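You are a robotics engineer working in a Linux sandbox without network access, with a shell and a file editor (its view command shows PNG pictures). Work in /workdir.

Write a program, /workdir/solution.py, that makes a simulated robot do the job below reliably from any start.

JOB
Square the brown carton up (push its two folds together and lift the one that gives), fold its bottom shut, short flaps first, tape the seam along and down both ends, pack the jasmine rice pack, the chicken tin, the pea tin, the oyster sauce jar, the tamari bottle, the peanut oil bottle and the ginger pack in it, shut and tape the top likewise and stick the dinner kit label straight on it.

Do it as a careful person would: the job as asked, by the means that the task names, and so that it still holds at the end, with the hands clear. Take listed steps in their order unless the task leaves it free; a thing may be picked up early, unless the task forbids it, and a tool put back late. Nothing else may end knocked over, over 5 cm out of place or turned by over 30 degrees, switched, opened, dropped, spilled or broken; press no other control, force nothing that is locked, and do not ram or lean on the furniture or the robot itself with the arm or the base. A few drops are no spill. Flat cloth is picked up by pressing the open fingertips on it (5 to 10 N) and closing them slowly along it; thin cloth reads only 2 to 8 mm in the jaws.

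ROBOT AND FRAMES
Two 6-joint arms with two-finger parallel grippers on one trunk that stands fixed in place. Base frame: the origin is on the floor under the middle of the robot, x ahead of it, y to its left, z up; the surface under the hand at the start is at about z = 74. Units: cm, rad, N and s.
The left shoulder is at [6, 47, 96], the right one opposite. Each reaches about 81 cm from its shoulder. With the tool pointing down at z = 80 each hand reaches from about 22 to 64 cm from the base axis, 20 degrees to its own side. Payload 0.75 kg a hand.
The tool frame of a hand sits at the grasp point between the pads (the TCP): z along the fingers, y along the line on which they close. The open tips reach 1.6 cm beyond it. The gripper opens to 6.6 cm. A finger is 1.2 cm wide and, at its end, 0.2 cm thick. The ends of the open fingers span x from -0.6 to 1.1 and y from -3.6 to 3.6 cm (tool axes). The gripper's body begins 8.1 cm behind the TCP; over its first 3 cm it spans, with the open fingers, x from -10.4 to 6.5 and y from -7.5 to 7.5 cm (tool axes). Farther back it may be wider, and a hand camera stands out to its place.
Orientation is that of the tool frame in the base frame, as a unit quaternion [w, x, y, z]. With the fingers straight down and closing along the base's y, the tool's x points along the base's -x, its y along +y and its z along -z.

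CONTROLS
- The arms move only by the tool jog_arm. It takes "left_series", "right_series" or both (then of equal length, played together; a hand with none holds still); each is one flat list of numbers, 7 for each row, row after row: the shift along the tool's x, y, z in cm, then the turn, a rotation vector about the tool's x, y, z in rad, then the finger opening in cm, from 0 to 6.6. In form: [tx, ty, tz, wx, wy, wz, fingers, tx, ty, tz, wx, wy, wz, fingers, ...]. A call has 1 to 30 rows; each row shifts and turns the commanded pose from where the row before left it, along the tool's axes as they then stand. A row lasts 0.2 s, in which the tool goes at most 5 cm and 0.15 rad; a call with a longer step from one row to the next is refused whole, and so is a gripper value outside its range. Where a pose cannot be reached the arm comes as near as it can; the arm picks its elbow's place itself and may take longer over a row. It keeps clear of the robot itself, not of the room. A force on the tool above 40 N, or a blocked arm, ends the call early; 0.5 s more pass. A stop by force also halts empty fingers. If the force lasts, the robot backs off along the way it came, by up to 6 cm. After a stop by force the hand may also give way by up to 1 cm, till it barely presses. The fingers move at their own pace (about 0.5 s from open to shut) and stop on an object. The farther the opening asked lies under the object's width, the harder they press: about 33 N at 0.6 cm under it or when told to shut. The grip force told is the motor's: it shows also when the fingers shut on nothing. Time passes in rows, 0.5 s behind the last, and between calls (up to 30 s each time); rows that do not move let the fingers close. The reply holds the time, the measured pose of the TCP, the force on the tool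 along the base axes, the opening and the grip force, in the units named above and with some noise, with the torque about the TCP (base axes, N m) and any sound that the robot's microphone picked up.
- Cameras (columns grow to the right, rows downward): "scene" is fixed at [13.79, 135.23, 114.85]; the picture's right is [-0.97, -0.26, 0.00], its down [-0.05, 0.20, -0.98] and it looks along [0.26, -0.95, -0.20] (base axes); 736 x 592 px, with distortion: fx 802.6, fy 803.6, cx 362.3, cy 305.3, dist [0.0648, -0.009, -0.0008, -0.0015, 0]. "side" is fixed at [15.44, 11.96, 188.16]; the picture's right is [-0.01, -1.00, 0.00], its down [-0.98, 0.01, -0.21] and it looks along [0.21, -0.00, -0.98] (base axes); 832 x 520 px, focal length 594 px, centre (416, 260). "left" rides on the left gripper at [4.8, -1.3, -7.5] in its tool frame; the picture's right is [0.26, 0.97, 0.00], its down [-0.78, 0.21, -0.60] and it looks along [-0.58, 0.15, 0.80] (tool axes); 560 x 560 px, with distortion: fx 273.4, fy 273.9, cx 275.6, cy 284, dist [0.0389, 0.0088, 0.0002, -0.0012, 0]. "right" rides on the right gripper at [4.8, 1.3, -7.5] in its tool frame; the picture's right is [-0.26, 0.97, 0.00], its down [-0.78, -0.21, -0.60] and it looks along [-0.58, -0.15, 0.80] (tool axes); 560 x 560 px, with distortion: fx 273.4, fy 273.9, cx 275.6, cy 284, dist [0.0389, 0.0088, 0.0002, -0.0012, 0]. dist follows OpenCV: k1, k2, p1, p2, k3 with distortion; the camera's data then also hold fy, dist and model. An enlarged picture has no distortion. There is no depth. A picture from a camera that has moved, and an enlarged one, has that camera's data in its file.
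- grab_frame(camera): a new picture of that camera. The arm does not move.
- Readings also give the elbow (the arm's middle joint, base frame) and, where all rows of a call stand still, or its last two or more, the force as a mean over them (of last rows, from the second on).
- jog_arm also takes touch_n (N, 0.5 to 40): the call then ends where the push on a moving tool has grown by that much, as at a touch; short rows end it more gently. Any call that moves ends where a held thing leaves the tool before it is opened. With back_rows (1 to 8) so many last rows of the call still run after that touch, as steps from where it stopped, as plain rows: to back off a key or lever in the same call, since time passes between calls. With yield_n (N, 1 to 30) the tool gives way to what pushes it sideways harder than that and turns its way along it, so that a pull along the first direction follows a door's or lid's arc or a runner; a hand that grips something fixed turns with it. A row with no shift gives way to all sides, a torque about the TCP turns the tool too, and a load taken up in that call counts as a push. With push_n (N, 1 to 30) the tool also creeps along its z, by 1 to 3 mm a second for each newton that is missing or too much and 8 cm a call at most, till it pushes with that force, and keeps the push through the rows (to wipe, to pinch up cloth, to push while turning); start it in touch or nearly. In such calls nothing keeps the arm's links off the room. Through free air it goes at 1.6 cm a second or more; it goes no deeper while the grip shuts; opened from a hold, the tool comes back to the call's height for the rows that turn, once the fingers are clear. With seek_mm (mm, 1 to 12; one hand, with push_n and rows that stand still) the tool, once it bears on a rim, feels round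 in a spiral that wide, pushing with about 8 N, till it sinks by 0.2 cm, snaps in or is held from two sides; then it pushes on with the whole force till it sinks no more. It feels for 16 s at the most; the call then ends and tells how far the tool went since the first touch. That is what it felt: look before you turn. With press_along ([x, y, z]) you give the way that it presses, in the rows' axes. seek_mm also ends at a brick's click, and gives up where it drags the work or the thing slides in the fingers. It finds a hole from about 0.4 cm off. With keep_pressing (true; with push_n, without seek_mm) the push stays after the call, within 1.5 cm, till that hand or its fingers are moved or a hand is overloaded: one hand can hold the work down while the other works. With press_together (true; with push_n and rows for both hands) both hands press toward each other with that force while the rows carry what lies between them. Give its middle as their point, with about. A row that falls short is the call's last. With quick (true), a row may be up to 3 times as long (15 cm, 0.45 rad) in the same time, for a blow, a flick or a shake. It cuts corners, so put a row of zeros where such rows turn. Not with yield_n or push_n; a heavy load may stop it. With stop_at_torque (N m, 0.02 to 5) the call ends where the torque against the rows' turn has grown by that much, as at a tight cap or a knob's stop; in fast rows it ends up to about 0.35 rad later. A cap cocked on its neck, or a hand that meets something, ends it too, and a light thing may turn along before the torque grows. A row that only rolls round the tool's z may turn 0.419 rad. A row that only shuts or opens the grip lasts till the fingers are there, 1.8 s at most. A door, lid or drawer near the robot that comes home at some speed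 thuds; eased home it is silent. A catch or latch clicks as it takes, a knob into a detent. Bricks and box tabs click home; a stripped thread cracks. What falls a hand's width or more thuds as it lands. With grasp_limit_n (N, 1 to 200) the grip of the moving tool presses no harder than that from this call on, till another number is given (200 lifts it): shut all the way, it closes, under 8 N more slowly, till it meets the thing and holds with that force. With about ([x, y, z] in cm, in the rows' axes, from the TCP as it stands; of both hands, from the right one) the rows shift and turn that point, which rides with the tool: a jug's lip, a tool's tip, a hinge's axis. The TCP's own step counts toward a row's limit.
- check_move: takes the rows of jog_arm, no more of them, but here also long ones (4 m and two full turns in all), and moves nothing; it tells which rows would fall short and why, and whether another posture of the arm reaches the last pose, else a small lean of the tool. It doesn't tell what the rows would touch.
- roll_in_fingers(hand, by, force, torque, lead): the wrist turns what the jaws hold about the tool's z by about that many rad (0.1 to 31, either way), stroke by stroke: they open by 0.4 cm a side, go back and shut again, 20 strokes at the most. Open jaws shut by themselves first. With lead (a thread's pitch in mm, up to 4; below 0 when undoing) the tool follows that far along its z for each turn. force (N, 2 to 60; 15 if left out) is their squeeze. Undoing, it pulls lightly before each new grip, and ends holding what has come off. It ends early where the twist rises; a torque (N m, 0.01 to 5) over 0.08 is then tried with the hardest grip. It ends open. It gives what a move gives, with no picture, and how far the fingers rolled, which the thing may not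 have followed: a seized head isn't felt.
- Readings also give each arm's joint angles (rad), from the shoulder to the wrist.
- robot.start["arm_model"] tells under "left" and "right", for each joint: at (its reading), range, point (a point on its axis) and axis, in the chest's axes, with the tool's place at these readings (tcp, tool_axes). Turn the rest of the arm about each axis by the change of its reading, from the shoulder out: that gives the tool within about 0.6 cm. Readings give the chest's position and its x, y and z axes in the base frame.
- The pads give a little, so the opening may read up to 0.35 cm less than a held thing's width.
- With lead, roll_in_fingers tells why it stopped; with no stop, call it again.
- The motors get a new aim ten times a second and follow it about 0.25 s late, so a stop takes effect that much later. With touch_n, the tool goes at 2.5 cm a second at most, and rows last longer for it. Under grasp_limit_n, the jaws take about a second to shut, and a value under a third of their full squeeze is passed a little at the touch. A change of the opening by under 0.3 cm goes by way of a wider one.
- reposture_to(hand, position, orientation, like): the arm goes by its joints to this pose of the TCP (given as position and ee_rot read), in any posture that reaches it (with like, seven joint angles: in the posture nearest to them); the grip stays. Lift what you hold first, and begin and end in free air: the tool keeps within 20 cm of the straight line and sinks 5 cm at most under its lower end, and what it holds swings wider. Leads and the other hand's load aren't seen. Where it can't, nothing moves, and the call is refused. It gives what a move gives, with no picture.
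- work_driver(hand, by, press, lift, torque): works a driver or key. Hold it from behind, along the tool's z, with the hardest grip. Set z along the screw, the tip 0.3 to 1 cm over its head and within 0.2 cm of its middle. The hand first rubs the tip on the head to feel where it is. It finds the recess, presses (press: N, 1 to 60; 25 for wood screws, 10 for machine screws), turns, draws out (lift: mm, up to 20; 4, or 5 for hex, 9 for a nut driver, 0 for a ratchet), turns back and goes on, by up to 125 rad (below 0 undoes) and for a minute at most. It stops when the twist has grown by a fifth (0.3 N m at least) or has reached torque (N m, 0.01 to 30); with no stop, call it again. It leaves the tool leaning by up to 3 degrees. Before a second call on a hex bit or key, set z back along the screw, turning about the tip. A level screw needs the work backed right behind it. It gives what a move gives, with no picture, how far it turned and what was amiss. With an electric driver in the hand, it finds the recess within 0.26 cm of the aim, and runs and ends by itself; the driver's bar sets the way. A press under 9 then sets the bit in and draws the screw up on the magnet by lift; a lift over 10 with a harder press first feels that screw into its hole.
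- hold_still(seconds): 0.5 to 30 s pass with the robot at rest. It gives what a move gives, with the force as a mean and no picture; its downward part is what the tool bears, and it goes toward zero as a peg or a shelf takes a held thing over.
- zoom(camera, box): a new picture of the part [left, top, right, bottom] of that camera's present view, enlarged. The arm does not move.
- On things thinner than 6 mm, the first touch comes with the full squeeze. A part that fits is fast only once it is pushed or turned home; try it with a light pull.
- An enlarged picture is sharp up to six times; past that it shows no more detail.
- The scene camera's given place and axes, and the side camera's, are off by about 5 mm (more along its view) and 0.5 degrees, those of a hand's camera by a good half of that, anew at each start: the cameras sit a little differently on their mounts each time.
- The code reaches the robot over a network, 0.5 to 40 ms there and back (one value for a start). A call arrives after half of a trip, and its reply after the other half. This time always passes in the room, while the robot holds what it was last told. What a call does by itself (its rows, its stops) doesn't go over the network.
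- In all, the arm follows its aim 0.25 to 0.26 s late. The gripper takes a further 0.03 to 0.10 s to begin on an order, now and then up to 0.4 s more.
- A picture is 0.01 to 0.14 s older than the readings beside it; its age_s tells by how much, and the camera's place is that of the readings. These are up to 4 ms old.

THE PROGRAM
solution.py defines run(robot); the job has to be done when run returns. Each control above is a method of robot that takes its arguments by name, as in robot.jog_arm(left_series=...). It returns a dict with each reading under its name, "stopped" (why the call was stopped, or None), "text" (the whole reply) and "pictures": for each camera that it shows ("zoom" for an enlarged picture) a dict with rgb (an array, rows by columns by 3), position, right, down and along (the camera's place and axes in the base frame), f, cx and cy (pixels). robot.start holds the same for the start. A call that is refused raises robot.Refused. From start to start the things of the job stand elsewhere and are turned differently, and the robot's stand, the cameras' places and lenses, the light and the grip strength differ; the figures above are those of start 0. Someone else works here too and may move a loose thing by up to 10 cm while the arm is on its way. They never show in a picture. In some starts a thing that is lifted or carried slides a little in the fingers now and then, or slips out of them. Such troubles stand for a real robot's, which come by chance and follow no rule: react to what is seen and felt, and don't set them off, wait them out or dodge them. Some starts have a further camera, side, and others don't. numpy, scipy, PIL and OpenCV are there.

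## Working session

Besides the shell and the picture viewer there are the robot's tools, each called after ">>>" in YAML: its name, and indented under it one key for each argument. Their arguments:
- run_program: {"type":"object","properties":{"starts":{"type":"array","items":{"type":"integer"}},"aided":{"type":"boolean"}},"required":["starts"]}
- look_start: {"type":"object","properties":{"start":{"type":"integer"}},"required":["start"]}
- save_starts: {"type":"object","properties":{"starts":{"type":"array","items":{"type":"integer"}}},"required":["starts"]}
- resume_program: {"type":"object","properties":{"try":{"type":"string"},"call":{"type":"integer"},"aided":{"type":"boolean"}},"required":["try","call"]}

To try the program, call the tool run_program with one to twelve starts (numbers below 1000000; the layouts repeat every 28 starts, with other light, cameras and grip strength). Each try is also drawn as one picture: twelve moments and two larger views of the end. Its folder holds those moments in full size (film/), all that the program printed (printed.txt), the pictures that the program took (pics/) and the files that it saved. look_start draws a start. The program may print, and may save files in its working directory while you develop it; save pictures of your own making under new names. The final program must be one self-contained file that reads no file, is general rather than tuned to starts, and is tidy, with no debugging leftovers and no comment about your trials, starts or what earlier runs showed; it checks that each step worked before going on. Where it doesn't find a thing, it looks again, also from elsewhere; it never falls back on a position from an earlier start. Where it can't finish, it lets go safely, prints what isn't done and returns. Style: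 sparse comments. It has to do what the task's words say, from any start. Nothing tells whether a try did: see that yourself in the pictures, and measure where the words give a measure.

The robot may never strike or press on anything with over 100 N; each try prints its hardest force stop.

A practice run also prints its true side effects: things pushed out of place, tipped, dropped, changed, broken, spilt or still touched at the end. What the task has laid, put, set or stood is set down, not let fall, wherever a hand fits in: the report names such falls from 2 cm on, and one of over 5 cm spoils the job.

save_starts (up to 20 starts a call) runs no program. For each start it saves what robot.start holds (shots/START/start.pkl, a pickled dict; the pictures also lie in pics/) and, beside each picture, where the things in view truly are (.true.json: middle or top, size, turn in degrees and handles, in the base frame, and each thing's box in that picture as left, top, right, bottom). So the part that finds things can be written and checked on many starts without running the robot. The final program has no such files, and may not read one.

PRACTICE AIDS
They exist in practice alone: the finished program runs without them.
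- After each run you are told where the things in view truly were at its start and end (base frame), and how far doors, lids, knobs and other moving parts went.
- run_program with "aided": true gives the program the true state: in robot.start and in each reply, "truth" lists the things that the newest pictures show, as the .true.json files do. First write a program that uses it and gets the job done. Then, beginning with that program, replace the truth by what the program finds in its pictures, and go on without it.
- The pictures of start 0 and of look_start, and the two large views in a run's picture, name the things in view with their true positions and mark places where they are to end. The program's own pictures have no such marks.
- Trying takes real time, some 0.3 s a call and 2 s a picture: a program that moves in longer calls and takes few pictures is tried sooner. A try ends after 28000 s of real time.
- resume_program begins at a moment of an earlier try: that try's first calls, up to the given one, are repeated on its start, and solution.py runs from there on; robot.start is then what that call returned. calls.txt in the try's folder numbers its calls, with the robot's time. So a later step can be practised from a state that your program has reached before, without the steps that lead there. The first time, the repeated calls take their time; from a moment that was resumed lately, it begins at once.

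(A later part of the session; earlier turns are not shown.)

```bash
cd /workdir; cat src/e_cell.py src/g_carton.py
```

```text
# ---- Looking ----

# Likely sizes of the joints' offsets, of their give under weight and of the camera mount's errors.
ERROR_SPREAD = [1, 1, 1, 2, 2, 4] + [1e-3, 0.1, 0.2, 0.5, 0.5, 1e-3] + [0.3] * 6
OVERVIEW = (((40, 36, 120), (62, 34)), ((24, 38, 116), (34, 36)), ((30, 20, 118), (42, 14)), ((42, 22, 114), (64, 14)))
FOUND = 0.1


def gaze(arm, eye, target, camera):
    return pose(eye, aim(target - eye, camera) @ rot(0.25 * Y)) @ pose(-MOUNT[arm.side][:3, 3])


def step_at(profile):
    """The index at which a profile rises from low to high."""
    return np.argmin(np.cumsum(profile - np.mean(np.quantile(profile, (0.03, 0.8)))))


class Cell(Hands):
    """The robot with what it knows of the table."""

    def __init__(self, robot):
        super().__init__(robot)
        *self.groceries, self.gun, self.feeder = self.things = [Thing(name) for name in SHAPES]
        self.carton, self.unseen = None, [block((20, -70, TABLE), (90, 70, 86))]
        self.front, self.edge = 18, 66
        self.bed = self.bottom_site = self.top_site = self.gun_rest = None

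    def loose(self, *without):
        return [part for thing in self.things + [self.carton] if thing and thing not in without for part in thing.parts()]

    def obstacles(self, arm):
        return super().obstacles(arm) + OUTSKIRTS + self.unseen + self.loose(arm.held)

    def picture(self, arm):
        self.wait(0.5)
        other = self.other(arm)
        data = self.robot.grab_frame(camera=arm.side)['pictures'][arm.side]
        return Picture(data, arm, arm_parts(other.side, other.q, other.gap))

    def viewpoints(self, arm, target, distances):
        for azimuth, tilt, roll, distance in itertools.product(range(0, 360, 30), (8, 25, 40, 55), range(10, 360, 45), distances):
            T = gaze(arm, target - distance * lean(tilt, heading(azimuth)), target, heading(roll))
            for q in postures(arm.side, T)[:1]:
                if ease(q) > 0.2 and q[4] > 0.35 and abs(q[3]) < 1.4 and abs(q[5]) < 2.2 and abs(q[0]) < 1.4:
                    yield q

    def look(self, arm, points, distances=(28, 36, 44), unlike=(), screen=(), facing=Z):
        """Takes a picture from where the points are well seen past a screen, and from a new side."""
        def merit(q):
            place = chain(arm.side, q)[0] @ MOUNT[arm.side]
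            eye, (x, y, z) = place[:3, 3], apply(inv(place), points).T
            seen = (np.abs(x) < 0.9 * z) & (np.abs(y + 0.4 * z) < 0.5 * z) & (cast(hiding, eye, unit(points - eye))[1] > norm(points - eye))
            novelty = min([0.6] + [norm(unit(eye - target) - unit(p.place[:3, 3] - target)) for p in unlike])
            return seen.mean() + novelty + min(0.6, unit(eye - target) @ facing) - 0.04 * np.abs(q - arm.q).sum() - 0.004 * norm(eye - target)

        target, obstacles = points.mean(0), self.obstacles(arm)
        hiding = self.other(arm).parts(self.other(arm).q) + list(screen)
        arm.grip = arm.grip if arm.held else OPEN
        for q in sorted(self.viewpoints(arm, target, distances), key=merit, reverse=True):
            if clearance(arm.parts(q), obstacles) > 3:
                arm.travel(q)
                return self.picture(arm)
        raise Trouble(f'the {arm.side} hand gets no view of {target.round()}')

    def overview(self, arm):
        pictures = []
        for eye, (x, y) in OVERVIEW:
            eye = vec(*eye) * (1, arm.sign, 1)
            arm.travel(arm.solve(gaze(arm, eye, vec(x, y * arm.sign, TABLE), SHOULDER[arm.side] - eye)))
            pictures.append(self.picture(arm))
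        arm.park()
        return pictures

    def tour(self, arm, target):
        """Pictures of a place from postures that differ as much as they can."""
        obstacles = self.obstacles(arm)
        options = np.array([q for q in self.viewpoints(arm, target, (36, 46)) if clearance(arm.parts(q), obstacles) > 3])
        require(len(options), f'the {arm.side} hand gets no view of the carton')
        chosen, pictures = [arm.q], []
        for _ in range(7):
            chosen.append(options[np.min([norm((options - q) * (2, 1.5, 1.5, 1, 1, 0.7)) for q in chosen], 0).argmax()])
        for q in sorted(chosen[1:], key=lambda q: q[5]):
            arm.travel(q)
            pictures.append(self.picture(arm))
        arm.park()
        return pictures

    def calibrate(self):
        """Finds the flat carton, and the arms' errors from the way it looks from many postures."""
        def errors(arm, values):
            return values[:18] if arm is self.left else values[18:36]

        pictures = self.overview(self.left) + self.overview(self.right)
        bed, _ = search(pictures, lambda T: [Part(T, (-13.5, -27, 0), (13.5, 11, 1), 'brown')], range(-55, 56, 10))
        for arm in self.arms:
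            pictures += self.tour(arm, apply(bed, (0, -8, 0)))
        values, support, _ = fit(pictures, lambda v: Carton.lying(*v[36:]).parts(), [0] * 36 + [*bed[:2, 3], bearing(bed[:3, 0])],
                                 2 * ERROR_SPREAD + [3, 3, 5], (16, 8, 4, 2, 1.2), lambda p, v: p.placed(errors(p.arm, v)))
        require(support > 0.6, 'the flat carton is not clearly seen')
        self.carton = Carton.lying(*values[36:])
        for arm in self.arms:
            arm.q = arm.q - arm.offset(arm.q) + arm.offset(arm.q, errors(arm, values))
            arm.errors = errors(arm, values)
        for picture in pictures:
            picture.place = picture.placed(picture.arm.errors)
        return pictures

    def find_edges(self, pictures):
        xs, ys = np.arange(17, 45, 0.5), np.arange(70, 15, -0.5)
        rows = np.array([[(x, y, TABLE) for y in range(-44, 30, 2)] for x in xs])
        columns = np.array([[(x, y, TABLE) for x in range(33, 70)] for y in ys])
        self.front, self.edge = (line[step_at(np.quantile(colour_map(pictures, grid, ['white'], 0), 0.7, 1))]
                                 for line, grid in ((xs, rows), (ys, columns)))

    def locate(self, thing, pictures):
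        def allowed(points):
            return (points[:, 0] > self.front) & (points[:, 1] < self.edge + 1)

        frame, quality = search(pictures, thing.shape, thing.yaws, allowed)
        if quality > FOUND:
            thing.frame = frame
        return quality > FOUND

    def find(self, thing, arms, pictures=()):
        """Looks for a thing where it last was, then all over the table."""
        pictures = list(pictures)
        places = [vec(x, y, TABLE + 3) for y in (48, 25, 0, -25, -45) for x in (62, 38)][::1 if thing in self.groceries else -1]
        for place in ([] if thing.frame is None else 2 * [thing.frame[:3, 3] + 3 * Z]) + 2 * places:
            arm = min(arms, key=lambda arm: norm(SHOULDER[arm.side] - place))
            if norm(SHOULDER[arm.side] - place) < 85:
                around = place + [9 * heading(a) for a in range(0, 360, 60)]
                pictures.append(self.look(arm, around, unlike=pictures, screen=self.carton.parts()))
                if len(pictures) > 1 and self.locate(thing, pictures):
                    return
        raise Trouble(f'the {thing.name} is not to be seen')

    def sight(self, thing, arm):
        """Checks a thing's place from where the hand is; returns how far off it was."""
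        before = thing.frame
        frame, support = refine([self.picture(arm)], thing.shape, before, (12, 5, 2))
        if support < 0.27:
            self.find(thing, [arm])
            return np.inf
        thing.frame = frame
        return np.dot(apart(before, frame), (1, 0 if thing.round else 5))

    def measure(self, arm, corner=2, flaps=6):
        """Measures the carton anew, given how far its corners and upper flaps may have turned."""
        def changed(v):
            if abs(carton.frame[2, 2]) < 0.5:
                return Carton.lying(*carton.bed[:2, 3] + v[:2], carton.yaw - 90 + v[2], carton.corner + v[3])
            return Carton(shift(*v[:2], 0) @ carton.frame @ turn(Z, v[2]), carton.corner + v[3], carton.upper + v[4:], carton.lower)

        carton, pictures, guess = self.carton, [], np.zeros(8)
        for _ in range(3):
            points = np.array([part.frame[:3, 3] for part in changed(guess).parts()])
            pictures.append(self.look(arm, points.mean(0) + 1.4 * (points - points.mean(0)), (34, 42, 50), pictures))
            if len(pictures) > 1:
                shifts = [vec(x, y, a, *guess[3:]) for x in range(-12, 13, 2) for y in range(-12, 13, 2) for a in range(-30, 31, 10)]
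                parts = [part.moved(inv(carton.frame)) for part in carton.parts()]
                guess = shifts[likeness(pictures, parts, [changed(v).frame for v in shifts], 300).argmax()]
            values, support, _ = fit(pictures, lambda v: changed(v).parts(), guess, [2, 2, 6, corner] + 4 * [flaps], (14, 7, 3, 1.5))
            if support > 0.5:
                carton.become(changed(values))
                return
        raise Trouble('the carton does not look as it should')


def survey(cell):
    for arm in cell.arms:
        arm.park()
    pictures = cell.calibrate()
    cell.find_edges(pictures)
    for thing in cell.things:
        if not cell.locate(thing, pictures):
            cell.find(thing, cell.arms, pictures)
    cell.unseen = []
# ---- The carton ----

INVERTED, UPRIGHT = TABLE + 13.6, TABLE + 5.8
SPREAD = -69


def on_flap(carton, k, angle, point, along, camera):
    """The tool pose with the tips at a point of a flap; the directions are the carton's."""
    R = carton.frame[:3, :3]
    return tip(apply(carton.flap(k, angle), point), R @ along, R @ camera)


def on_bed(bed, s, height):
    point = apply(bed, (np.clip(40 - bed[0, 3], -4, 2), 14.5 * s - 7.5, 1 - 0.2 * s + height))
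    outward = (point - SHOULDER[SIDES[s < 0]]) * (1, 1, 0)
    return tip(point, lean(np.clip(2 * norm(outward) - 102, 10, 40), outward), -outward)


def on_fold(bed, s, angle, press=0.0, lift=0.0):
    """An edge of the closed tips pressing into the left or right fold of a lying carton that is open by an angle."""
    late = np.interp(angle, (50, 90), (0, 1))
    bed = bed @ shift(0, -2 * late, 0)
    if s > 0:
        return bed @ tip((0, 11 - press, 0.22 + 0.3 * late + lift), lean(34 + 10 * late, -Y), -X) @ shift(0, 0.2, 0)
    point = (0, press - 11 - 16 * cos(angle), 0.43 + 16 * sin(angle) + lift)
    return bed @ tip(point, lean(23 + 7 * late, Y), Y) @ shift(-0.55, 0, 0)


def pinch(carton, k):
    return carton.flap(k, carton.upper[k]) @ tip((0, -2, 6.05), lean(45, Y), Y if k == FAR else -Y)


def sheared(cell, corner):
    """The inverted carton on the spot where its corners are bent."""
    far = spot(48, np.clip(0.4 * cell.bed[1, 3] - 5, -7, 0.5) + (90 - corner) / 9, INVERTED + 0.5, 0)
    return Carton(far @ inv(Carton(np.eye(4), corner).wall(FAR)), corner)


def clamp(frame, s, camera, slope, gap):
    """Open tips against a long wall, toward the upper flaps' side by a slope."""
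    return frame @ tip((0, s * (8.35 + gap + 0.55 * abs(sin(slope))), -3), vec(0, -s * cos(slope), -sin(slope)), camera * Z)


def choose_sites(cell):
    tools = cell.gun.parts() + cell.feeder.parts()

    def first_free(frames, parts):
        return max(frames, key=lambda frame: min(2, clearance(parts(frame), tools)))

    cell.bed = first_free([spot(46, y, TABLE, 0) for y in range(-8, 19)], lambda bed: Carton.lying(*bed[:2, 3], 0).parts()
                          + hand_parts(on_fold(bed, -1, 0, -2), 0))
    tools += hand_parts(cell.gun.frame @ GUN_GRASP, 4.5)
    x = np.clip(cell.front + 9, 39, 40)
    cell.bottom_site = first_free([spot(x + 0.5, y - 0.5, INVERTED, -25) for y in range(-6, 0)], lambda frame: Carton(frame).parts())
    cell.top_site = spot(x, -1, UPRIGHT, -25)


def workroom(cell):
    """What the carton and the left hand will sweep."""
    beds = [blend(cell.carton.bed, cell.bed, t) for t in np.linspace(0, 1, 5)]
    frames = [blend(sheared(cell, 90).frame, cell.bottom_site, t) for t in (0.5, 1)]
    parts = [Part(bed, (-15, -28.5, 0), (15, 12.5, 9)) for bed in beds] + [Part(T, (-13, -10, -14), (13, 10, 0)) for T in frames]
    parts += [Part(cell.top_site, (-x, -y, -6), (x, y, 6)) for x, y in ((20, 9), (12, 17))]
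    parts += [part for corner in range(40, 141, 20) for part in sheared(cell, corner).parts()]
    hands = [on_bed(bed, 1, 0) for bed in beds] + [on_fold(cell.bed, 1, angle, press) for angle, press in ((0, -1.7), (90, -1.2))]
    hands += [clamp(cell.top_site @ turn(Y, 180), 1, camera, -42, gap) for camera in (-1, 1) for gap in (-1, 4)]
    return parts + [part for T in hands for part in hand_parts(T, 0)]


def make_room(cell):
    choose_sites(cell)
    avoid = [Part(part.frame, -part.half - 1, part.half + 1, None, part.curved) for part in workroom(cell)]
    carton, waiting = Carton(cell.top_site, 90, [SPREAD] * 4, 90), cell.groceries
    for _ in range(6):
        left = [thing for thing in waiting if not make_handy(cell, thing, carton, avoid)]
        if len(left) == len(waiting) and not any(hand_over(cell, thing) for thing in left):
            break
        waiting = left
    require(all(clearance(thing.parts(), avoid) > -1.5 for thing in waiting), 'there is no room for the carton')


def slide_to_bed(cell):
    for _ in range(4):
        cell.measure(cell.right, 0.5)
        start = cell.carton.bed
        if np.dot(apart(start, cell.bed), (1, 20)) < 2:
            return
        for arm in cell.arms:
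            arm.grip = 0
            arm.reach(on_bed(start, arm.sign, 3), on_bed(cell.bed, arm.sign, 0))
        cell.both(lambda s: [on_bed(start, s, 0)], 4, lambda s: -3 * Z)
        cell.both(lambda s: [on_bed(blend(start, cell.bed, t), s, 0) for t in np.linspace(0, 1, 6)], 7, lambda s: -4 * Z)
        cell.both(lambda s: [on_bed(cell.bed, s, 5)], 10)
        cell.carton.become(Carton.lying(*cell.bed[:2, 3], 0))
        cell.left.park()
    raise Trouble('the flat carton does not slide')


def open_up(cell):
    """Pushes the two folds together and lifts the one that gives."""
    def squeeze(force, *angles):
        diagonal = unit((0, 22 + 16 * cos(angles[-1]), -16 * sin(angles[-1])))
        cell.both(lambda s: [on_fold(beds[s], s, a) for a in angles], 4, lambda s: force * (diagonal if s < 0 else -Y))

    bed = cell.carton.bed @ shift(0, 1.2, 0)
    for arm in cell.arms:
        arm.grip = 0
        arm.reach(on_fold(cell.carton.bed, arm.sign, 0, -1.2, 4), on_fold(bed, arm.sign, 0), on_fold(bed, arm.sign, 90))
    cell.both(lambda s: [on_fold(cell.carton.bed, s, 0, -1.2)], 4, lambda s: -1.5 * Z)
    beds = {arm.sign: pose(arm.lag * (1, arm.sign > 0, 1)) @ bed for arm in cell.arms}
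    cell.right.move(on_fold(beds[-1], -1, 1.2, -2.2), on_fold(beds[-1], -1, 1.2), speed=3)
    for force, *angles in ((8, 1.2), (20, 8), (20, 16), (8, 25, 35), (6, 50)):
        squeeze(force, *angles)
    if (cell.left.lag - cell.right.lag) @ bed[:3, 1] < 2.3:
        squeeze(4, 65, 80, 90)
        cell.right.move(*[on_fold(bed, -1, 90, press, lift) for press, lift in ((-3, 0), (-11, 2), (-19, 6))])
        cell.carton.become(Carton.lying(*bed[:2, 3], bearing(bed[:3, 0]), 32))
    else:
        squeeze(8, 35, 20, 2)
        cell.right.move(on_fold(bed, -1, 2, -2), on_fold(bed, -1, 2, -2, 8), speed=6)
    cell.left.move(on_fold(beds[1], 1, 50, -0.5, 0.3), speed=4)
    cell.left.slide(0, 0, 12)
    cell.left.park()
    cell.measure(cell.right, 8)
    require(cell.carton.corner > 20, 'the carton did not open')


def stand_up(cell):
    """Takes the carton by a short bottom flap and stands it on its top flaps."""
    carton, arm = cell.carton, cell.right
    T, end = pinch(carton, FAR), sheared(cell, 46)
    way = [shift(0, 0, 5) @ T @ shift(-2, 0, -6.3), T @ shift(-2, 0, -6.3), T]
    arm.grip = 4.5
    arm.reach(*way, shift(0, 0, 14) @ T)
    arm.move(*way, speed=8)
    arm.clasp(BOARD, 'flap')
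    arm.carry(carton)
    arm.slide(0, 0, 14)
    arm.reach(shift(0, 0, 5) @ pinch(end, FAR), pinch(end, FAR), pinch(Carton(cell.bottom_site), FAR))
    arm.move(pinch(end, FAR), speed=6)
    arm.carry()
    carton.become(end)
    cell.measure(cell.left, 8)


def square(cell):
    """Bends the corners past square, so that they stay square, and carries the carton to where it is closed."""
    def bring(*cartons, speed=12):
        cell.both(lambda s: [pinch(carton, 1 + s) for carton in cartons], speed)

    arm, T = cell.left, pinch(cell.carton, NEAR)
    arm.grip = 4.5
    arm.reach(T @ shift(0, 0, -7), T, *[pinch(sheared(cell, a), NEAR) for a in (90, 150)], pinch(Carton(cell.bottom_site), NEAR))
    arm.move(T, speed=8)
    arm.clasp(BOARD, 'flap')
    bring(*[sheared(cell, a) for a in np.linspace(cell.carton.corner, 152, 14)])
    cell.wait(2)
    bring(*[sheared(cell, a) for a in np.linspace(152, 90, 9)])
    bring(*[Carton(blend(sheared(cell, 90).frame, shift(0, 0, 0.5) @ cell.bottom_site, t)) for t in np.linspace(0, 1, 6)], speed=8)
    cell.carton.become(Carton(cell.bottom_site))
    bring(cell.carton, speed=4)
    arm.fingers(4.5)
    arm.back(7)
    cell.measure(arm, 5)
    require(abs(cell.carton.corner - 90) < 5, 'the carton is not square')


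def fold_short_flap(cell, arm):
    """Bends a short flap far into the carton, so that it stays level."""
    def pushing(*steps):
        return [crease @ tip((-inward, 3, z), lean(tilt, Y), -Y) for inward, z, tilt in steps]

    crease = cell.carton.flap(1 + arm.sign, 0)
    way = pushing((-2, 10, 40), (-2, 6.5, 35), (1, 6.5, 35), (4, 4, 30), (4.5, 0, 25), (3.5, -3.3, 20), (2.2, -3.8, 20))
    arm.grip = 0
    arm.reach(*way)
    arm.move(*way, speed=7)
    cell.wait(10)
    arm.move(*pushing((4, -2, 20), (5, 4, 30), (5, 10, 40)), speed=10)
    cell.carton.upper[1 + arm.sign] = 88


def hold_seam(cell):
    """The left hand leaves its long flap and comes down on both; then the right hand is free."""
    top, arm = cell.carton.top, cell.left
    way = [top @ tip((-6, y, z), lean(40, X - Y), Y - X) for y, z in ((4, 9.5), (2.5, 7.5), (1.5, 3.5), (0, 0.3))]
    arm.move(shift(0, 0, 3) @ arm.goal, shift(1, 5, 10) @ arm.goal)
    cell.carton.upper[:] = 90, 50, 90, 90
    arm.grip = OPEN
    arm.reach(*way)
    arm.move(*way, speed=8)
    arm.move(way[-1], push=-7 * Z)
    cell.carton.upper[:] = 90
    cell.right.move(shift(0, 0, 3) @ cell.right.goal, shift(-2, -10, 8) @ cell.right.goal)


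def shut_bottom(cell):
    def folding(s, angle, off=0.5, x=0):
        return on_flap(carton, 2 - s, angle, (off, -s * x, 6 - angle / 90), lean(46 - angle / 15, -s * Y), -s * Y)

    carton, left, right = cell.carton, cell.left, cell.right
    fold_short_flap(cell, left)
    T = on_flap(carton, LEFT, carton.upper[LEFT], (0, 5, 6.4), lean(20, X), X)
    left.grip = 4.5
    left.reach(T @ shift(0, 0, -4), T)
    left.move(T, speed=8)
    left.clasp(BOARD, 'flap')
    right.fingers(4)
    right.back(6)
    fold_short_flap(cell, right)
    left.fingers(4)
    left.back(4)
    left.park()
    cell.measure(right, 2, 10)
    require(min(carton.upper[::2]) > 60, 'a short flap stands up again')
    for arm in cell.arms:
        arm.grip = OPEN
        arm.reach(shift(0, 0, 1) @ folding(arm.sign, 0, 4), folding(arm.sign, 0), folding(arm.sign, 91))
    cell.both(lambda s: [folding(s, 0, 2.5)])
    cell.both(lambda s: [folding(s, angle) for angle in range(0, 92, 13)], 6)
    right.move(folding(-1, 91, x=5), speed=6)
    hold_seam(cell)


def turn_over(cell):
    def way(s, camera, direction):
        begin = [shift(0, 0, z) @ clamp(start, s, camera, slope, gap) for z, slope, gap in ((6, 42, 4), (0, 42, 2), (0, 42, -1), (9, 35, -1))]
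        end = [shift(0, 0, z) @ clamp(cell.top_site @ turn(Y, 180), s, camera, -slope, gap)
               for z, slope, gap in ((11, 35, -1), (0, 42, -1), (0, 42, 2.5), (8, 42, 5))]
        return begin + [clamp(spot(41, -1, 97, -5) @ turn(Y, direction * a), s, camera, 0, -1) for a in range(0, 181, 20)] + end

    def best(arm, direction):
        return max(((arm.entry(w)[0], w) for w in (way(arm.sign, camera, direction) for camera in (1, -1))), key=lambda r: r[0])

    start = cell.carton.frame
    plan = max(({arm: best(arm, direction) for arm in cell.arms} for direction in (1, -1)), key=lambda p: min(r[0] for r in p.values()))
    for arm in cell.arms:
        arm.grip = OPEN
        arm.reach(*plan[arm][1])
    for first, last, speed in ((1, 2, 18), (2, 3, 4), (3, 4, 8), (4, 15, 18), (15, 16, 6), (16, 17, 5), (17, 18, 18)):
        cell.move({arm: plan[arm][1][first:last] for arm in cell.arms}, speed)
    cell.carton.become(Carton(cell.top_site, 180 - cell.carton.corner, lower=90))
    cell.right.park()
    cell.measure(cell.left)


def spread_flaps(cell):
    """Bends the top flaps outward, out of the hand's way."""
    def long(s, angle, off):
        return on_flap(carton, 2 - s, angle, (off, 0, 6), lean(20 + angle / 20, 0.6 * X - s * Y), -X)

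    def short(s, angle, off):
        return on_flap(carton, 1 + s, angle, (off, 0, 6), lean(20, 0.3 * X - s * Y), -X)

    carton = cell.carton
    for arm in cell.arms:
        arm.grip = 0
        arm.reach(shift(0, 0, 5) @ long(arm.sign, 0, -2), long(arm.sign, -120, 0), short(arm.sign, -120, 0))
    for inside in (long, short):
        cell.both(lambda s: [inside(s, 0, -2)] + [inside(s, -a, -0.6) for a in range(0, 121, 15)], 8)
        cell.wait(8)
        cell.both(lambda s: [inside(s, -a, -1.5) for a in (90, 60, 30, 0)], 10)
    carton.upper[:] = SPREAD


def shut_top(cell):
    def short(s, angle, off, r, side=0):
        toward = -s * Y + s * X * np.interp(angle, (0, 50, 75), (0.45, 0.3, 0))
        return on_flap(carton, 1 + s, angle, (off, side, r), lean(np.interp(angle, (-50, 25), (42, 32)), toward), toward)

    def wedge(x, z):
        return carton.top @ tip((x, 4, z), lean(35, -Y), -Y)

    def fold_long(arm):
        way = [on_flap(carton, 2 - arm.sign, angle, (off, 3, r), lean(tilt, -arm.sign * Y), -arm.sign * Y) for angle, off, r, tilt in (
            (-70, 2, 10, 55), (-70, 1.8, 7.5, 55), (-50, 1.3, 6.7, 55), (-25, 0.8, 6, 50), (0, 0.5, 6, 45), (25, 0.5, 6, 40),
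            (50, 0.5, 6, 40), (75, 0.3, 5.5, 40), (90, -0.4, 5, 40))]
        arm.grip = 0
        arm.reach(shift(0, 0, 6) @ way[0], *way)
        arm.move(*way, speed=8)
        carton.upper[2 - arm.sign] = 90

    carton, left, right = cell.carton, cell.left, cell.right
    cell.measure(left, 1, 8)
    lift = ((-70, 1.8, 9.5), (-70, 1.6, 7.8), (-50, 1.5, 7.3), (-25, 1.1, 6.7), (0, 0.7, 6.3), (25, 0.6, 6), (50, 0.5, 6), (75, 0.3, 6), (92, 0.2, 6))
    for arm in cell.arms:
        arm.grip = 0
        arm.reach(shift(0, 0, 2) @ short(arm.sign, *lift[0]), *[short(arm.sign, *step) for step in lift])
    cell.both(lambda s: [short(s, *step) for step in lift], 8)
    # The open left hand then keeps both short flaps down, a finger on each.
    left.move(wedge(-8, 8))
    left.fingers(OPEN)
    cell.move({left: [wedge(*xz) for xz in ((-7.5, 6.5), (-4, 5.5), (-1.5, 2.5), (-0.8, 1.2), (0, 0.3), (0, -1.6))],
               right: [short(-1, 100, 0.2, 5.5, -4)]}, 6)
    right.move(short(-1, 90, 6, 6, -6), short(-1, 90, 9, 6, -16))
    carton.upper[::2] = 95
    fold_long(right)
    left.move(wedge(0, 7))
    fold_long(left)
    hold_seam(cell)
```

```bash
cd /workdir; cat src/b_shapes.py src/d_vision.py
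```

```text
# ---- Shapes ----

class Part:
    """A box between two corners in a frame, or the upright cylinder in that box."""

    def __init__(self, frame, low, high, colour=None, curved=False):
        low, high = vec(*low), vec(*high)
        self.frame = frame @ pose((low + high) / 2)
        self.half = np.abs(high - low) / 2
        self.colour, self.curved = colour, curved

    def moved(self, T):
        return Part(T @ self.frame, -self.half, self.half, self.colour, self.curved)

    def edges(self, eye, step):
        """Points along the edges and outlines, and their directions, scaled to the half sizes."""
        def along(axis):
            count = int(round(2 * self.half[axis] / step))
            return np.outer((np.arange(count) + 0.5) / max(count, 1) * 2 - 1, np.eye(3)[axis])

        if self.curved:
            a = np.linspace(0, 360, int(max(10, 6 * self.half[0] / step)), endpoint=False)
            ring = np.column_stack([cos(a), sin(a), 0 * a])
            side = unit(np.cross(Z, apply(inv(self.frame), eye)))
            lines = [(ring + s * Z, np.cross(Z, ring)) for s in (-1, 1)] + [(along(2) + s * side, Z) for s in (-1, 1)]
        else:
            lines = [(along(k) + np.roll((0, s, t), k), np.eye(3)[k]) for k in range(3) for s in (-1, 1) for t in (-1, 1)]
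        return np.vstack([p for p, _ in lines]), np.vstack([np.broadcast_to(d, p.shape) for p, d in lines])

    def depths(self, eye, rays):
        """How far along each ray it meets the part."""
        o, d = apply(inv(self.frame), eye) / self.half, rays @ self.frame[:3, :3] / self.half + 1e-9
        near, far = (-np.sign(d) - o) / d, (np.sign(d) - o) / d
        if self.curved:
            a, b, c = ((u * v)[..., :2].sum(-1) for u, v in ((d, d), (d, o), (o, o)))
            square = b * b - a * (c - 1)
            root = np.sign(square) * np.sqrt(np.abs(square))
            near[:, 0], far[:, 0] = (-b - root) / a, (-b + root) / a
        near, far = near.max(1), far.min(1)
        return np.where((near < far) & (near > 0), near, np.inf)


def drum(frame, radius, bottom, top, colour):
    return Part(frame, (-radius, -radius, bottom), (radius, radius, top), colour, True)


def cast(parts, eye, rays):
    """The index of the part that each ray meets first (-1 for none), and how far along."""
    depths = np.array([np.full(len(rays), 1e6)] + [part.depths(eye, rays) for part in parts])
    return depths.argmin(0) - 1, depths.min(0)


def clearances(these, those):
    """Lower bounds of the distances from a set of parts to each of some others."""
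    least = np.full(len(those), 6.0)
    if not these or not those:
        return least
    A, a = np.array([p.frame for p in these]), np.array([p.half for p in these])
    B, b = np.array([p.frame for p in those]), np.array([p.half for p in those])
    i, j = np.nonzero(norm(A[:, None, :3, 3] - B[:, :3, 3]) - norm(a)[:, None] - norm(b) < 6)
    if not len(i):
        return least
    u, v = A[i, :3, :3].swapaxes(1, 2), B[j, :3, :3].swapaxes(1, 2)
    between = (A[i, :3, 3] - B[j, :3, 3])[:, None]
    mixed = np.cross(u[:, :, None], v[:, None]).reshape(-1, 9, 3)
    axes = unit(np.concatenate([u, v, mixed, between, between * (1, 1, 0)], 1) + 1e-6)
    gaps = np.abs((axes * between).sum(-1))
    for own, half, curved in ((u, a[i], [these[k].curved for k in i]), (v, b[j], [those[k].curved for k in j])):
        spans = np.abs(axes @ own.swapaxes(1, 2)) * half[:, None]
        gaps -= spans[..., 2] + np.where(np.array(curved)[:, None], norm(spans[..., :2]), spans[..., :2].sum(-1))
    np.minimum.at(least, j, gaps.max(1))
    return least


def clearance(these, those):
    return clearances(these, those).min(initial=6)


def hand_parts(T, gap):
    slices = ((-0.6, 1, 0.6, 1.6, 0), (-1.2, 1.5, 1.4, 0, -2), (-2, 2.1, 2.2, -2, -4), (-2.8, 2.8, 2.5, -4, -7.7))
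    fingers = [Part(T, (back, s * gap / 2, top), (front, s * (gap / 2 + thick), bottom))
               for s in (-1, 1) for back, front, thick, top, bottom in slices]
    return fingers + [Part(T, (-3.6, -7.5, -7.7), (3, 7.5, -10.6)), Part(T, (3, -3.5, -7.6), (7.5, 3.5, -12)),
                      Part(T, (-10.9, -2.5, -10.6), (3.5, 2.5, -14.6)), drum(T, 4, -23, -10.6, None)]


def arm_parts(side, q, gap):
    T, points, axes = chain(side, q)
    links = [drum(pose(points[k], aim(points[k + 1] - points[k], axes[1])), 4, start, 33, None) for k, start in ((1, 16), (2, -4))]
    return hand_parts(T, gap) + links


def block(low, high):
    return Part(np.eye(4), low, high)


FURNITURE = [block((-30, -70, 60), (18.7, 70, 84)), block((20, -120, 60), (120, 120, TABLE))]
FURNITURE += [drum(pose(SHOULDER[side]), 8, -14, 4, None) for side in SIDES]
OUTSKIRTS = [block((65, -120, TABLE), (120, 120, 110))] + [block((15, 58 * s, TABLE), (65, 120 * s, 88)) for s in (-1, 1)]

FAR, LEFT, NEAR, RIGHT = range(4)
BOARD = 0.32


class Carton:
    """The frame lies in the middle of the walls, x along the long ones, z toward the upper flaps."""

    def __init__(self, frame, corner=90.0, upper=(0, 0, 0, 0), lower=0.0):
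        self.frame, self.corner, self.upper, self.lower = frame, corner, vec(*upper), lower

    @staticmethod
    def lying(x, y, yaw, corner=2.0):
        middle = pose((0, -8 * cos(corner), BOARD + 8 * sin(corner)), np.column_stack([Y, -Z, -X]))
        return Carton(spot(x, y, TABLE, yaw) @ middle, corner)

    def become(self, other):
        vars(self).update(vars(other))

    @property
    def top(self):
        return self.frame @ shift(0, 0, 5.6)

    @property
    def yaw(self):
        return bearing(self.frame[:3, 0])

    @property
    def bed(self):
        """The spot on the table under the lowest wall while the carton lies."""
        return spot(*self.wall(LEFT)[:2, 3], TABLE, self.yaw - 90)

    def wall(self, k):
        """The middle of a wall, x pointing out."""
        short = spot(11, 0, 0, self.corner - 90)
        long = spot(8 * cos(self.corner), 8 * sin(self.corner), 0, 90)
        return self.frame @ turn(Z, 180 * (k // 2)) @ (long if k % 2 else short) @ shift(BOARD / 2, 0, 0)

    def flap(self, k, angle, end=1):
        """The middle of a flap's crease, z along the flap when it is folded in by the angle."""
        return self.wall(k) @ turn(X, 90 - 90 * end) @ shift(0, 0, 5.6 if k % 2 else 5.25) @ turn(Y, -angle)

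    def parts(self):
        parts, t = [], BOARD / 2
        for k in range(4):
            w, h = (11, 5.6) if k % 2 else (8, 5.25)
            parts.append(Part(self.wall(k), (-t, -w, -h), (t, w, h), 'brown'))
            for frame in (self.flap(k, self.upper[k]), self.flap(k, self.lower, -1)):
                parts.append(Part(frame, (-t, 0.3 - w, 0), (t, w - 0.3, 7.97), 'brown'))
        return parts


def pack_shape(length, width, height, colour):
    return lambda T: [Part(T, (-length / 2, -width / 2, 0), (length / 2, width / 2, height), colour)]


def round_shape(*bands):
    """Bands of (radius, top, colour) from the foot up."""
    bottoms = [0] + [top for _, top, _ in bands]
    return lambda T: [drum(T, radius, bottom, top, colour) for bottom, (radius, top, colour) in zip(bottoms, bands)]


def gun_shape(T):
    roll = T @ shift(4.15, 1.1, 0)
    return [drum(roll, 5.25, 0.5, 5.2, 'amber'), drum(roll, 3.6, 5.2, 5.3, 'red'),
            Part(T, (-15.35, -2.7, 1.6), (-2, -0.7, 4.2), 'red'), drum(T @ shift(14.1, -5, 0), 1.25, 0.3, 5.5, 'black')]


def label_shape(T):
    return [Part(T, (-5.7, -3.8, -0.02), (2.5, 3.8, 0.02), 'white'), Part(T, (2.5, -3.8, -0.02), (5.7, 3.8, 0.02), 'red')]


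def feeder_shape(T):
    return label_shape(T @ shift(0, 0, 7.5)) + [Part(T, (-3.5, -5.8, 0), (8, 5.8, 7.2), 'black')]


SHAPES = {
    'jasmine rice pack': pack_shape(5.6, 4, 8.8, 'rust'),
    'chicken tin': round_shape((2.7, 5.75, 'yellow'), (2.7, 6, 'metal')),
    'pea tin': round_shape((2.7, 7.15, 'green'), (2.7, 7.4, 'metal')),
    'oyster sauce jar': round_shape((2.3, 3.8, 'blue'), (2.1, 5.1, 'sauce'), (2, 6.6, 'blue')),
    'tamari bottle': round_shape((2, 4.9, 'red'), (1.9, 6, 'sauce'), (1, 7.4, 'sauce'), (1.1, 9, 'red')),
    'peanut oil bottle': round_shape((1.8, 4.3, 'black'), (1.7, 5.3, 'amber'), (1, 6.4, 'amber'), (1.1, 8, 'black')),
    'ginger pack': pack_shape(4.4, 3, 6, 'purple'),
    'tape gun': gun_shape,
    'label feeder': feeder_shape}


class Thing:
    """Something loose, with its frame under its foot."""

    def __init__(self, name):
        self.name, self.frame = name, None
        head = self.shape(np.eye(4))[-1]
        self.height, self.head = head.frame[2, 3] + head.half[2], 2 * head.half[:2]
        self.round = all(part.curved for part in self.shape(np.eye(4)))
        self.yaws = [0] if self.round else range(0, 180, 30) if 'pack' in name else range(0, 360, 15)

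    def shape(self, frame):
        return SHAPES[self.name](frame)

    def parts(self):
        return [] if self.frame is None else self.shape(self.frame)
# ---- Pictures ----

MOUNT = {'left': pose((4.8, -1.3, -7.5), aim(vec(-0.577, 0.153, 0.802), vec(0.257, 0.966, 0))),
         'right': pose((4.8, 1.3, -7.5), aim(vec(-0.577, -0.153, 0.802), vec(-0.257, 0.966, 0)))}

# Ranges of hue, saturation and brightness, the last relative to the table's.
ANY = (-360, 360)
COLOURS = {'brown': ((22, 39), (0.25, 0.62), (0.25, 2.5)), 'amber': ((22, 34), (0.48, 1), (0.3, 2.5)),
           'yellow': ((36, 48), (0.45, 1), (0.3, 2.5)), 'rust': ((8, 18), (0.42, 1), (0.3, 2.5)),
           'red': ((-14, 7), (0.35, 1), (0.3, 2.5)), 'green': ((90, 150), (0.25, 1), (0.2, 2.5)),
           'blue': ((205, 232), (0.38, 1), (0.3, 2.5)), 'purple': ((260, 305), (0.25, 1), (0.25, 2.5)),
           'black': (ANY, (0, 0.35), (0.01, 0.38)), 'sauce': (ANY, (0, 0.7), (0.01, 0.42)),
           'metal': (ANY, (0, 0.22), (0.35, 9)), 'white': (ANY, (0, 0.18), (0.7, 9))}


def nudge(six):
    return pose(six[:3], rot(np.radians(six[3:])))


def match(hsv, colour):
    """How well each pixel fits a colour, from 0 to 1."""
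    (h0, h1), (s0, s1), (v0, v1) = COLOURS[colour]
    h, s, v = np.moveaxis(hsv, -1, 0)
    hue = ((h1 - h0) / 2 - np.abs(wrap(h - (h0 + h1) / 2, 360))) / 4
    light = np.minimum(np.log((v + 1e-3) / v0), np.log(v1 / (v + 1e-3))) / 0.4
    return np.clip(1 + np.minimum(np.minimum(hue, light), np.minimum(s - s0, s1 - s) / 0.1), 0, 1)


class Picture:
    def __init__(self, data, arm, hiding=()):
        self.rgb = np.ascontiguousarray(data['rgb'])
        self.focal, self.centre = vec(data['f'], data.get('fy') or data['f']), vec(data['cx'], data['cy'])
        self.dist = np.zeros(5) if data.get('dist') is None else vec(*data['dist'])
        self.arm, self.reading, self.hiding = arm, arm.reading, list(hiding)
        self.place = self.placed(arm.errors)
        self.clear = self.beside_fingers(arm.gap)
        pixels = self.rgb[::6, ::6][self.clear[::6, ::6] > 0].astype(np.float32) + 1
        plain = pixels[pixels.min(1) / pixels.max(1) >= min(0.78, np.quantile(pixels.min(1) / pixels.max(1), 0.9))]
        order = np.argsort(plain.sum(1))
        self.white = plain[order[len(order) // 2:len(order) * 9 // 10]].mean(0)

    def placed(self, errors):
        return chain(self.arm.side, self.reading + self.arm.offset(self.reading, errors))[0] @ MOUNT[self.arm.side] @ nudge(errors[12:])

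    def beside_fingers(self, gap):
        clear = np.zeros(self.rgb.shape[:2], np.uint8)
        clear[2:-2, 2:-2] = 1
        finger = [(x, gap / 2 + y, z) for xs, thick, z in (((-0.5, 1), 0.3, 1.7), ((-2.2, 2.2), 2.5, -3.9), ((-2.8, 2.8), 2.5, -7))
                  for x in xs for y in (0, thick)]
        for s in (-1, 1):
            outline = self.project(np.array(finger) * (1, s, 1), MOUNT[self.arm.side])
            cv2.fillConvexPoly(clear, cv2.convexHull(outline.astype(np.int32)), 0)
            cv2.polylines(clear, [cv2.convexHull(outline.astype(np.int32))], True, 0, int(self.focal[0] / 12))
        return clear

    def project(self, points, place=None):
        c = apply(inv(self.place if place is None else place), points)
        depth = np.maximum(c[..., 2], 1e-3)
        x, y = np.clip(c[..., 0] / depth, -9, 9), np.clip(c[..., 1] / depth, -9, 9)
        k1, k2, p1, p2, _ = self.dist
        r = np.minimum(x * x + y * y, 2.5)
        gain = 1 + k1 * r + k2 * r * r
        bent = [x * gain + 2 * p1 * x * y + p2 * (r + 2 * x * x), y * gain + p1 * (r + 2 * y * y) + 2 * p2 * x * y]
        return np.stack(bent, -1) * self.focal + self.centre

    def rays(self, pixels):
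        K = np.array([[self.focal[0], 0, self.centre[0]], [0, self.focal[1], self.centre[1]], [0, 0, 1]])
        flat = cv2.undistortPoints(np.array(pixels, float).reshape(-1, 1, 2), K, self.dist)[:, 0]
        return unit(np.column_stack([flat, np.ones(len(flat))]) @ self.place[:3, :3].T)

    def pick(self, image, pixels):
        u, v = np.moveaxis(np.clip(np.rint(pixels).astype(int), 0, np.array(image.shape[1::-1]) - 1), -1, 0)
        return image[v, u]

    def hsv(self, colours):
        colours = np.asarray(colours, np.float32) / self.white
        return cv2.cvtColor(colours.reshape(-1, 1, 3), cv2.COLOR_RGB2HSV).reshape(colours.shape)

    def shows(self, colour):
        return match(self.hsv(cv2.blur(self.rgb, (2, 2))[::2, ::2]), colour)

    def sees(self, points, parts=()):
        """Which points lie in the picture with nothing in front of them."""
        eye = self.place[:3, 3]
        depth = cast(self.hiding + list(parts), eye, unit(points - eye))[1]
        return (self.pick(self.clear, self.project(points)) > 0) & (depth > norm(points - eye) - 0.2)


class Outline:
    """The visible edges of some parts in a picture, and how edge-like the picture is across each."""

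    def __init__(self, picture, parts, reach):
        self.picture = picture
        eye = picture.place[:3, 3]
        edges = [part.edges(eye, 1.5 if part.colour == 'brown' else 0.7) for part in parts]
        self.owner = np.concatenate([np.full(len(points), k) for k, (points, _) in enumerate(edges)])
        self.local, ahead = (np.vstack(a) for a in zip(*edges))
        points = self.points(parts)
        pixels = picture.project(points)
        along = unit(picture.project(self.points(parts, 0.01 * ahead)) - pixels)
        normal = along[:, ::-1] * (1, -1)
        behind = [cast(parts, eye, picture.rays(pixels + s * normal)) for s in (-2.5, 2.5)]
        flip = behind[0][1] > behind[1][1]
        normal[flip] *= -1
        colours = np.array([part.colour for part in parts] + [''])
        inner, outer = (colours[np.where(flip, behind[1 - k][0], behind[k][0])] for k in (0, 1))
        crease = (inner == outer) & (np.abs(behind[0][1] - behind[1][1]) < 2)
        keep = picture.sees(points + 0.15 * unit(eye - points), parts) & (inner != '') & ~crease
        self.owner, self.local, self.pixels, self.normal = self.owner[keep], self.local[keep], pixels[keep], normal[keep]
        self.steps = np.arange(-reach - 3, reach + 3.1, 0.5)
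        self.peaks = self.edginess(along[keep], inner[keep], (inner != outer)[keep]) if keep.any() else np.zeros((0, len(self.steps)))

    def points(self, parts, offset=0):
        frames, halves = np.array([p.frame for p in parts])[self.owner], np.array([p.half for p in parts])[self.owner]
        return np.einsum('nij,nj->ni', frames[:, :3, :3], (self.local + offset) * halves) + frames[:, :3, 3]

    def moved(self, parts, place=None):
        return ((self.picture.project(self.points(parts), place) - self.pixels) * self.normal).sum(1)

    def edginess(self, along, inner, distinct):
        picture = self.picture
        grid = self.pixels[:, None] + self.steps[:, None] * self.normal[:, None]
        rgb = np.mean([cv2.remap(picture.rgb, (grid + t * along[:, None]).astype(np.float32), None, cv2.INTER_LINEAR)
                       for t in (-1.5, 0, 1.5)], 0)
        rgb = cv2.GaussianBlur(rgb, (7, 1), 1.4)
        before, after = np.roll(rgb, 5, 1), np.roll(rgb, -5, 1)
        slope = (np.roll(rgb, -2, 1) - np.roll(rgb, 2, 1)) / picture.white
        strength = norm(slope - 0.6 * slope.mean(-1, keepdims=True))
        peaks = (strength > np.roll(strength, 1, 1)) & (strength >= np.roll(strength, -1, 1))
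        peaks = peaks * np.tanh(strength / (0.01 + 0.04 * ((before + after) / picture.white).mean(-1))) ** 2
        for colour in set(inner):
            rows = inner == colour
            peaks[rows] *= match(picture.hsv(before[rows]), colour)
            peaks[rows] *= 1 - 0.7 * distinct[rows, None] * match(picture.hsv(after[rows]), colour)
        peaks[:, :5] = peaks[:, -5:] = 0
        return peaks * picture.pick(picture.clear, grid)


def fit(pictures, build, guess, spread, blurs=(8, 3, 1.2), placing=None):
    """Adjusts the values that build a shape until its edges lie on those in the pictures.

    Returns the values, the share of edge points that found an edge, and how many there were.
    """
    guess, spread = vec(*guess), vec(*spread)
    scaled = np.zeros(len(guess))
    for blur, finer in zip(blurs, blurs[1:] + blurs[-1:]):
        values = guess + scaled * spread
        if placing:
            for picture in pictures:
                picture.place = placing(picture, values)
        outlines = [Outline(picture, build(values), round(2.5 * blur)) for picture in pictures]
        peaks, steps = np.vstack([o.peaks for o in outlines]), outlines[0].steps
        slopes = []
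        for other in values + 0.01 * np.diag(spread):
            parts = build(other)
            slopes.append(np.concatenate([o.moved(parts, placing and placing(o.picture, other)) for o in outlines]))
        J, change = 100 * np.array(slopes).T, np.zeros(len(guess))
        for width in np.geomspace(blur, finer, 10):
            pull = peaks * np.exp(-0.5 * ((steps - (J @ change)[:, None]) / width) ** 2)
            total = pull.sum(1)
            weighted = J.T * total / (total + 0.3) / (2 * width) ** 2
            change = np.linalg.solve(weighted @ J + np.eye(len(guess)), weighted @ (pull @ steps / (total + 1e-9)) - scaled)
        scaled += change
    return guess + scaled * spread, np.minimum(2 * total, 1).sum() / (len(total) + 5), len(total)


def likeness(pictures, parts, frames, count=150):
    """For each frame, how far the parts' colours fill their outline there and not its surroundings."""
    rng = np.random.default_rng(0)
    share = np.array([np.sort(part.half + 0.5)[1:].prod() for part in parts])
    chosen = [parts[k] for k in rng.choice(len(parts), count, p=share / share.sum())]
    cloud = np.array([apply(part.frame, rng.uniform(-1, 1, 3) * (1.2 * part.half + 0.8)) for part in chosen])
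    frames = np.array(frames)
    points = (cloud @ frames[:, :3, :3].swapaxes(1, 2) + frames[:, None, :3, 3]).reshape(-1, 3)
    colours = np.array([part.colour for part in parts] + [''])
    sums = np.zeros((4, len(points)))
    for picture in pictures:
        pixels = picture.project(points)
        seen = np.flatnonzero(picture.pick(picture.clear, pixels))
        if len(seen):
            eyes = np.einsum('fi,fij->fj', picture.place[:3, 3] - frames[:, :3, 3], frames[:, :3, :3])[seen // count]
            expected = colours[cast(parts, eyes, unit(cloud[seen % count] - eyes))[0]]
            hsv = picture.hsv(picture.pick(picture.rgb, pixels[seen]))
            fits = {colour: match(hsv, colour) for colour in set(colours) - {'', 'metal', 'white'}}
            sums[:, seen] += [sum(fits[c] * (expected == c) for c in fits), sum(expected == c for c in fits),
                              np.max(list(fits.values()), 0) * (expected == ''), expected == '']
    good, inside, stray, outside = sums.reshape(4, -1, count).sum(2)
    return good / (inside + count / 10) - (stray + count / 30) / (outside + count / 10) * 0.7


def table_grid(step):
    return np.array([(x, y, TABLE) for x in np.arange(18, 84, step) for y in np.arange(-66, 66, step)])


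def colour_map(pictures, points, colours, width=1):
    """The share of pixels in any of the colours around each point, as a mean over the pictures."""
    total, count = 0, 0.2
    for picture in pictures:
        pixels = picture.project(points)
        seen = picture.pick(picture.clear, pixels)
        size = max(1, round(width * picture.focal[0] / 80))
        image = cv2.blur(np.max([picture.shows(colour) for colour in colours], 0), (size, size))
        total, count = total + seen * picture.pick(image, pixels / 2), count + seen
    return total / count


def best_views(pictures, point, count=5):
    """The nearest pictures that show a point and what lies around it."""
    around = point + 3 * np.vstack([np.eye(3), -np.eye(3)])
    rated = [(p.sees(around).mean() ** 2 / norm(p.place[:3, 3] - point), p) for p in pictures]
    return [p for _, p in sorted(rated, key=lambda r: -r[0])[:count]]


def refine(pictures, shape, frame, blurs=(6, 2.5, 1.2)):
    """Fits a shape that lies on the table near a frame; returns its frame and how well it fits."""
    values, support, _ = fit(pictures, lambda v: shape(frame @ spot(v[0], v[1], 0, v[2])), (0, 0, 0), (1.5, 1.5, 15), blurs)
    return frame @ spot(values[0], values[1], 0, values[2]), support


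def search(pictures, shape, yaws, allowed=lambda points: True):
    """Looks for a shape all over the table; returns its best frame and how well it fits."""
    parts = shape(np.eye(4))
    main = max(parts, key=lambda part: part.half.prod())
    size = main.half[:2].min()
    grid = table_grid(max(1, size / 4))
    colours = {part.colour for part in parts} - {'metal', 'white', 'sauce'}
    hint = np.prod([colour_map(pictures, grid + Z * main.frame[2, 3], [c], 2.5 * size) + 0.05 for c in colours], 0) * allowed(grid)
    cells = grid[np.argsort(-hint)[:min(300, 1200 // len(yaws))]]
    frames = [spot(*cell, yaw) @ pose(-main.frame[:3, 3] * (1, 1, 0)) for cell in cells for yaw in yaws]
    scores = likeness(pictures, parts, frames, 80)
    results = []
    while len(results) < 3:
        frame = frames[scores.argmax()]
        views = best_views(pictures, apply(frame, main.frame[:3, 3]))
        fitted, support = refine(views, shape, frame)
        results.append((fitted, support * likeness(views, parts, [fitted], 400)[0]))
        scores[[d < 3 and a < 0.4 for d, a in (apart(frame, other) for other in frames)]] = -9
    return max(results, key=lambda r: r[1])
```

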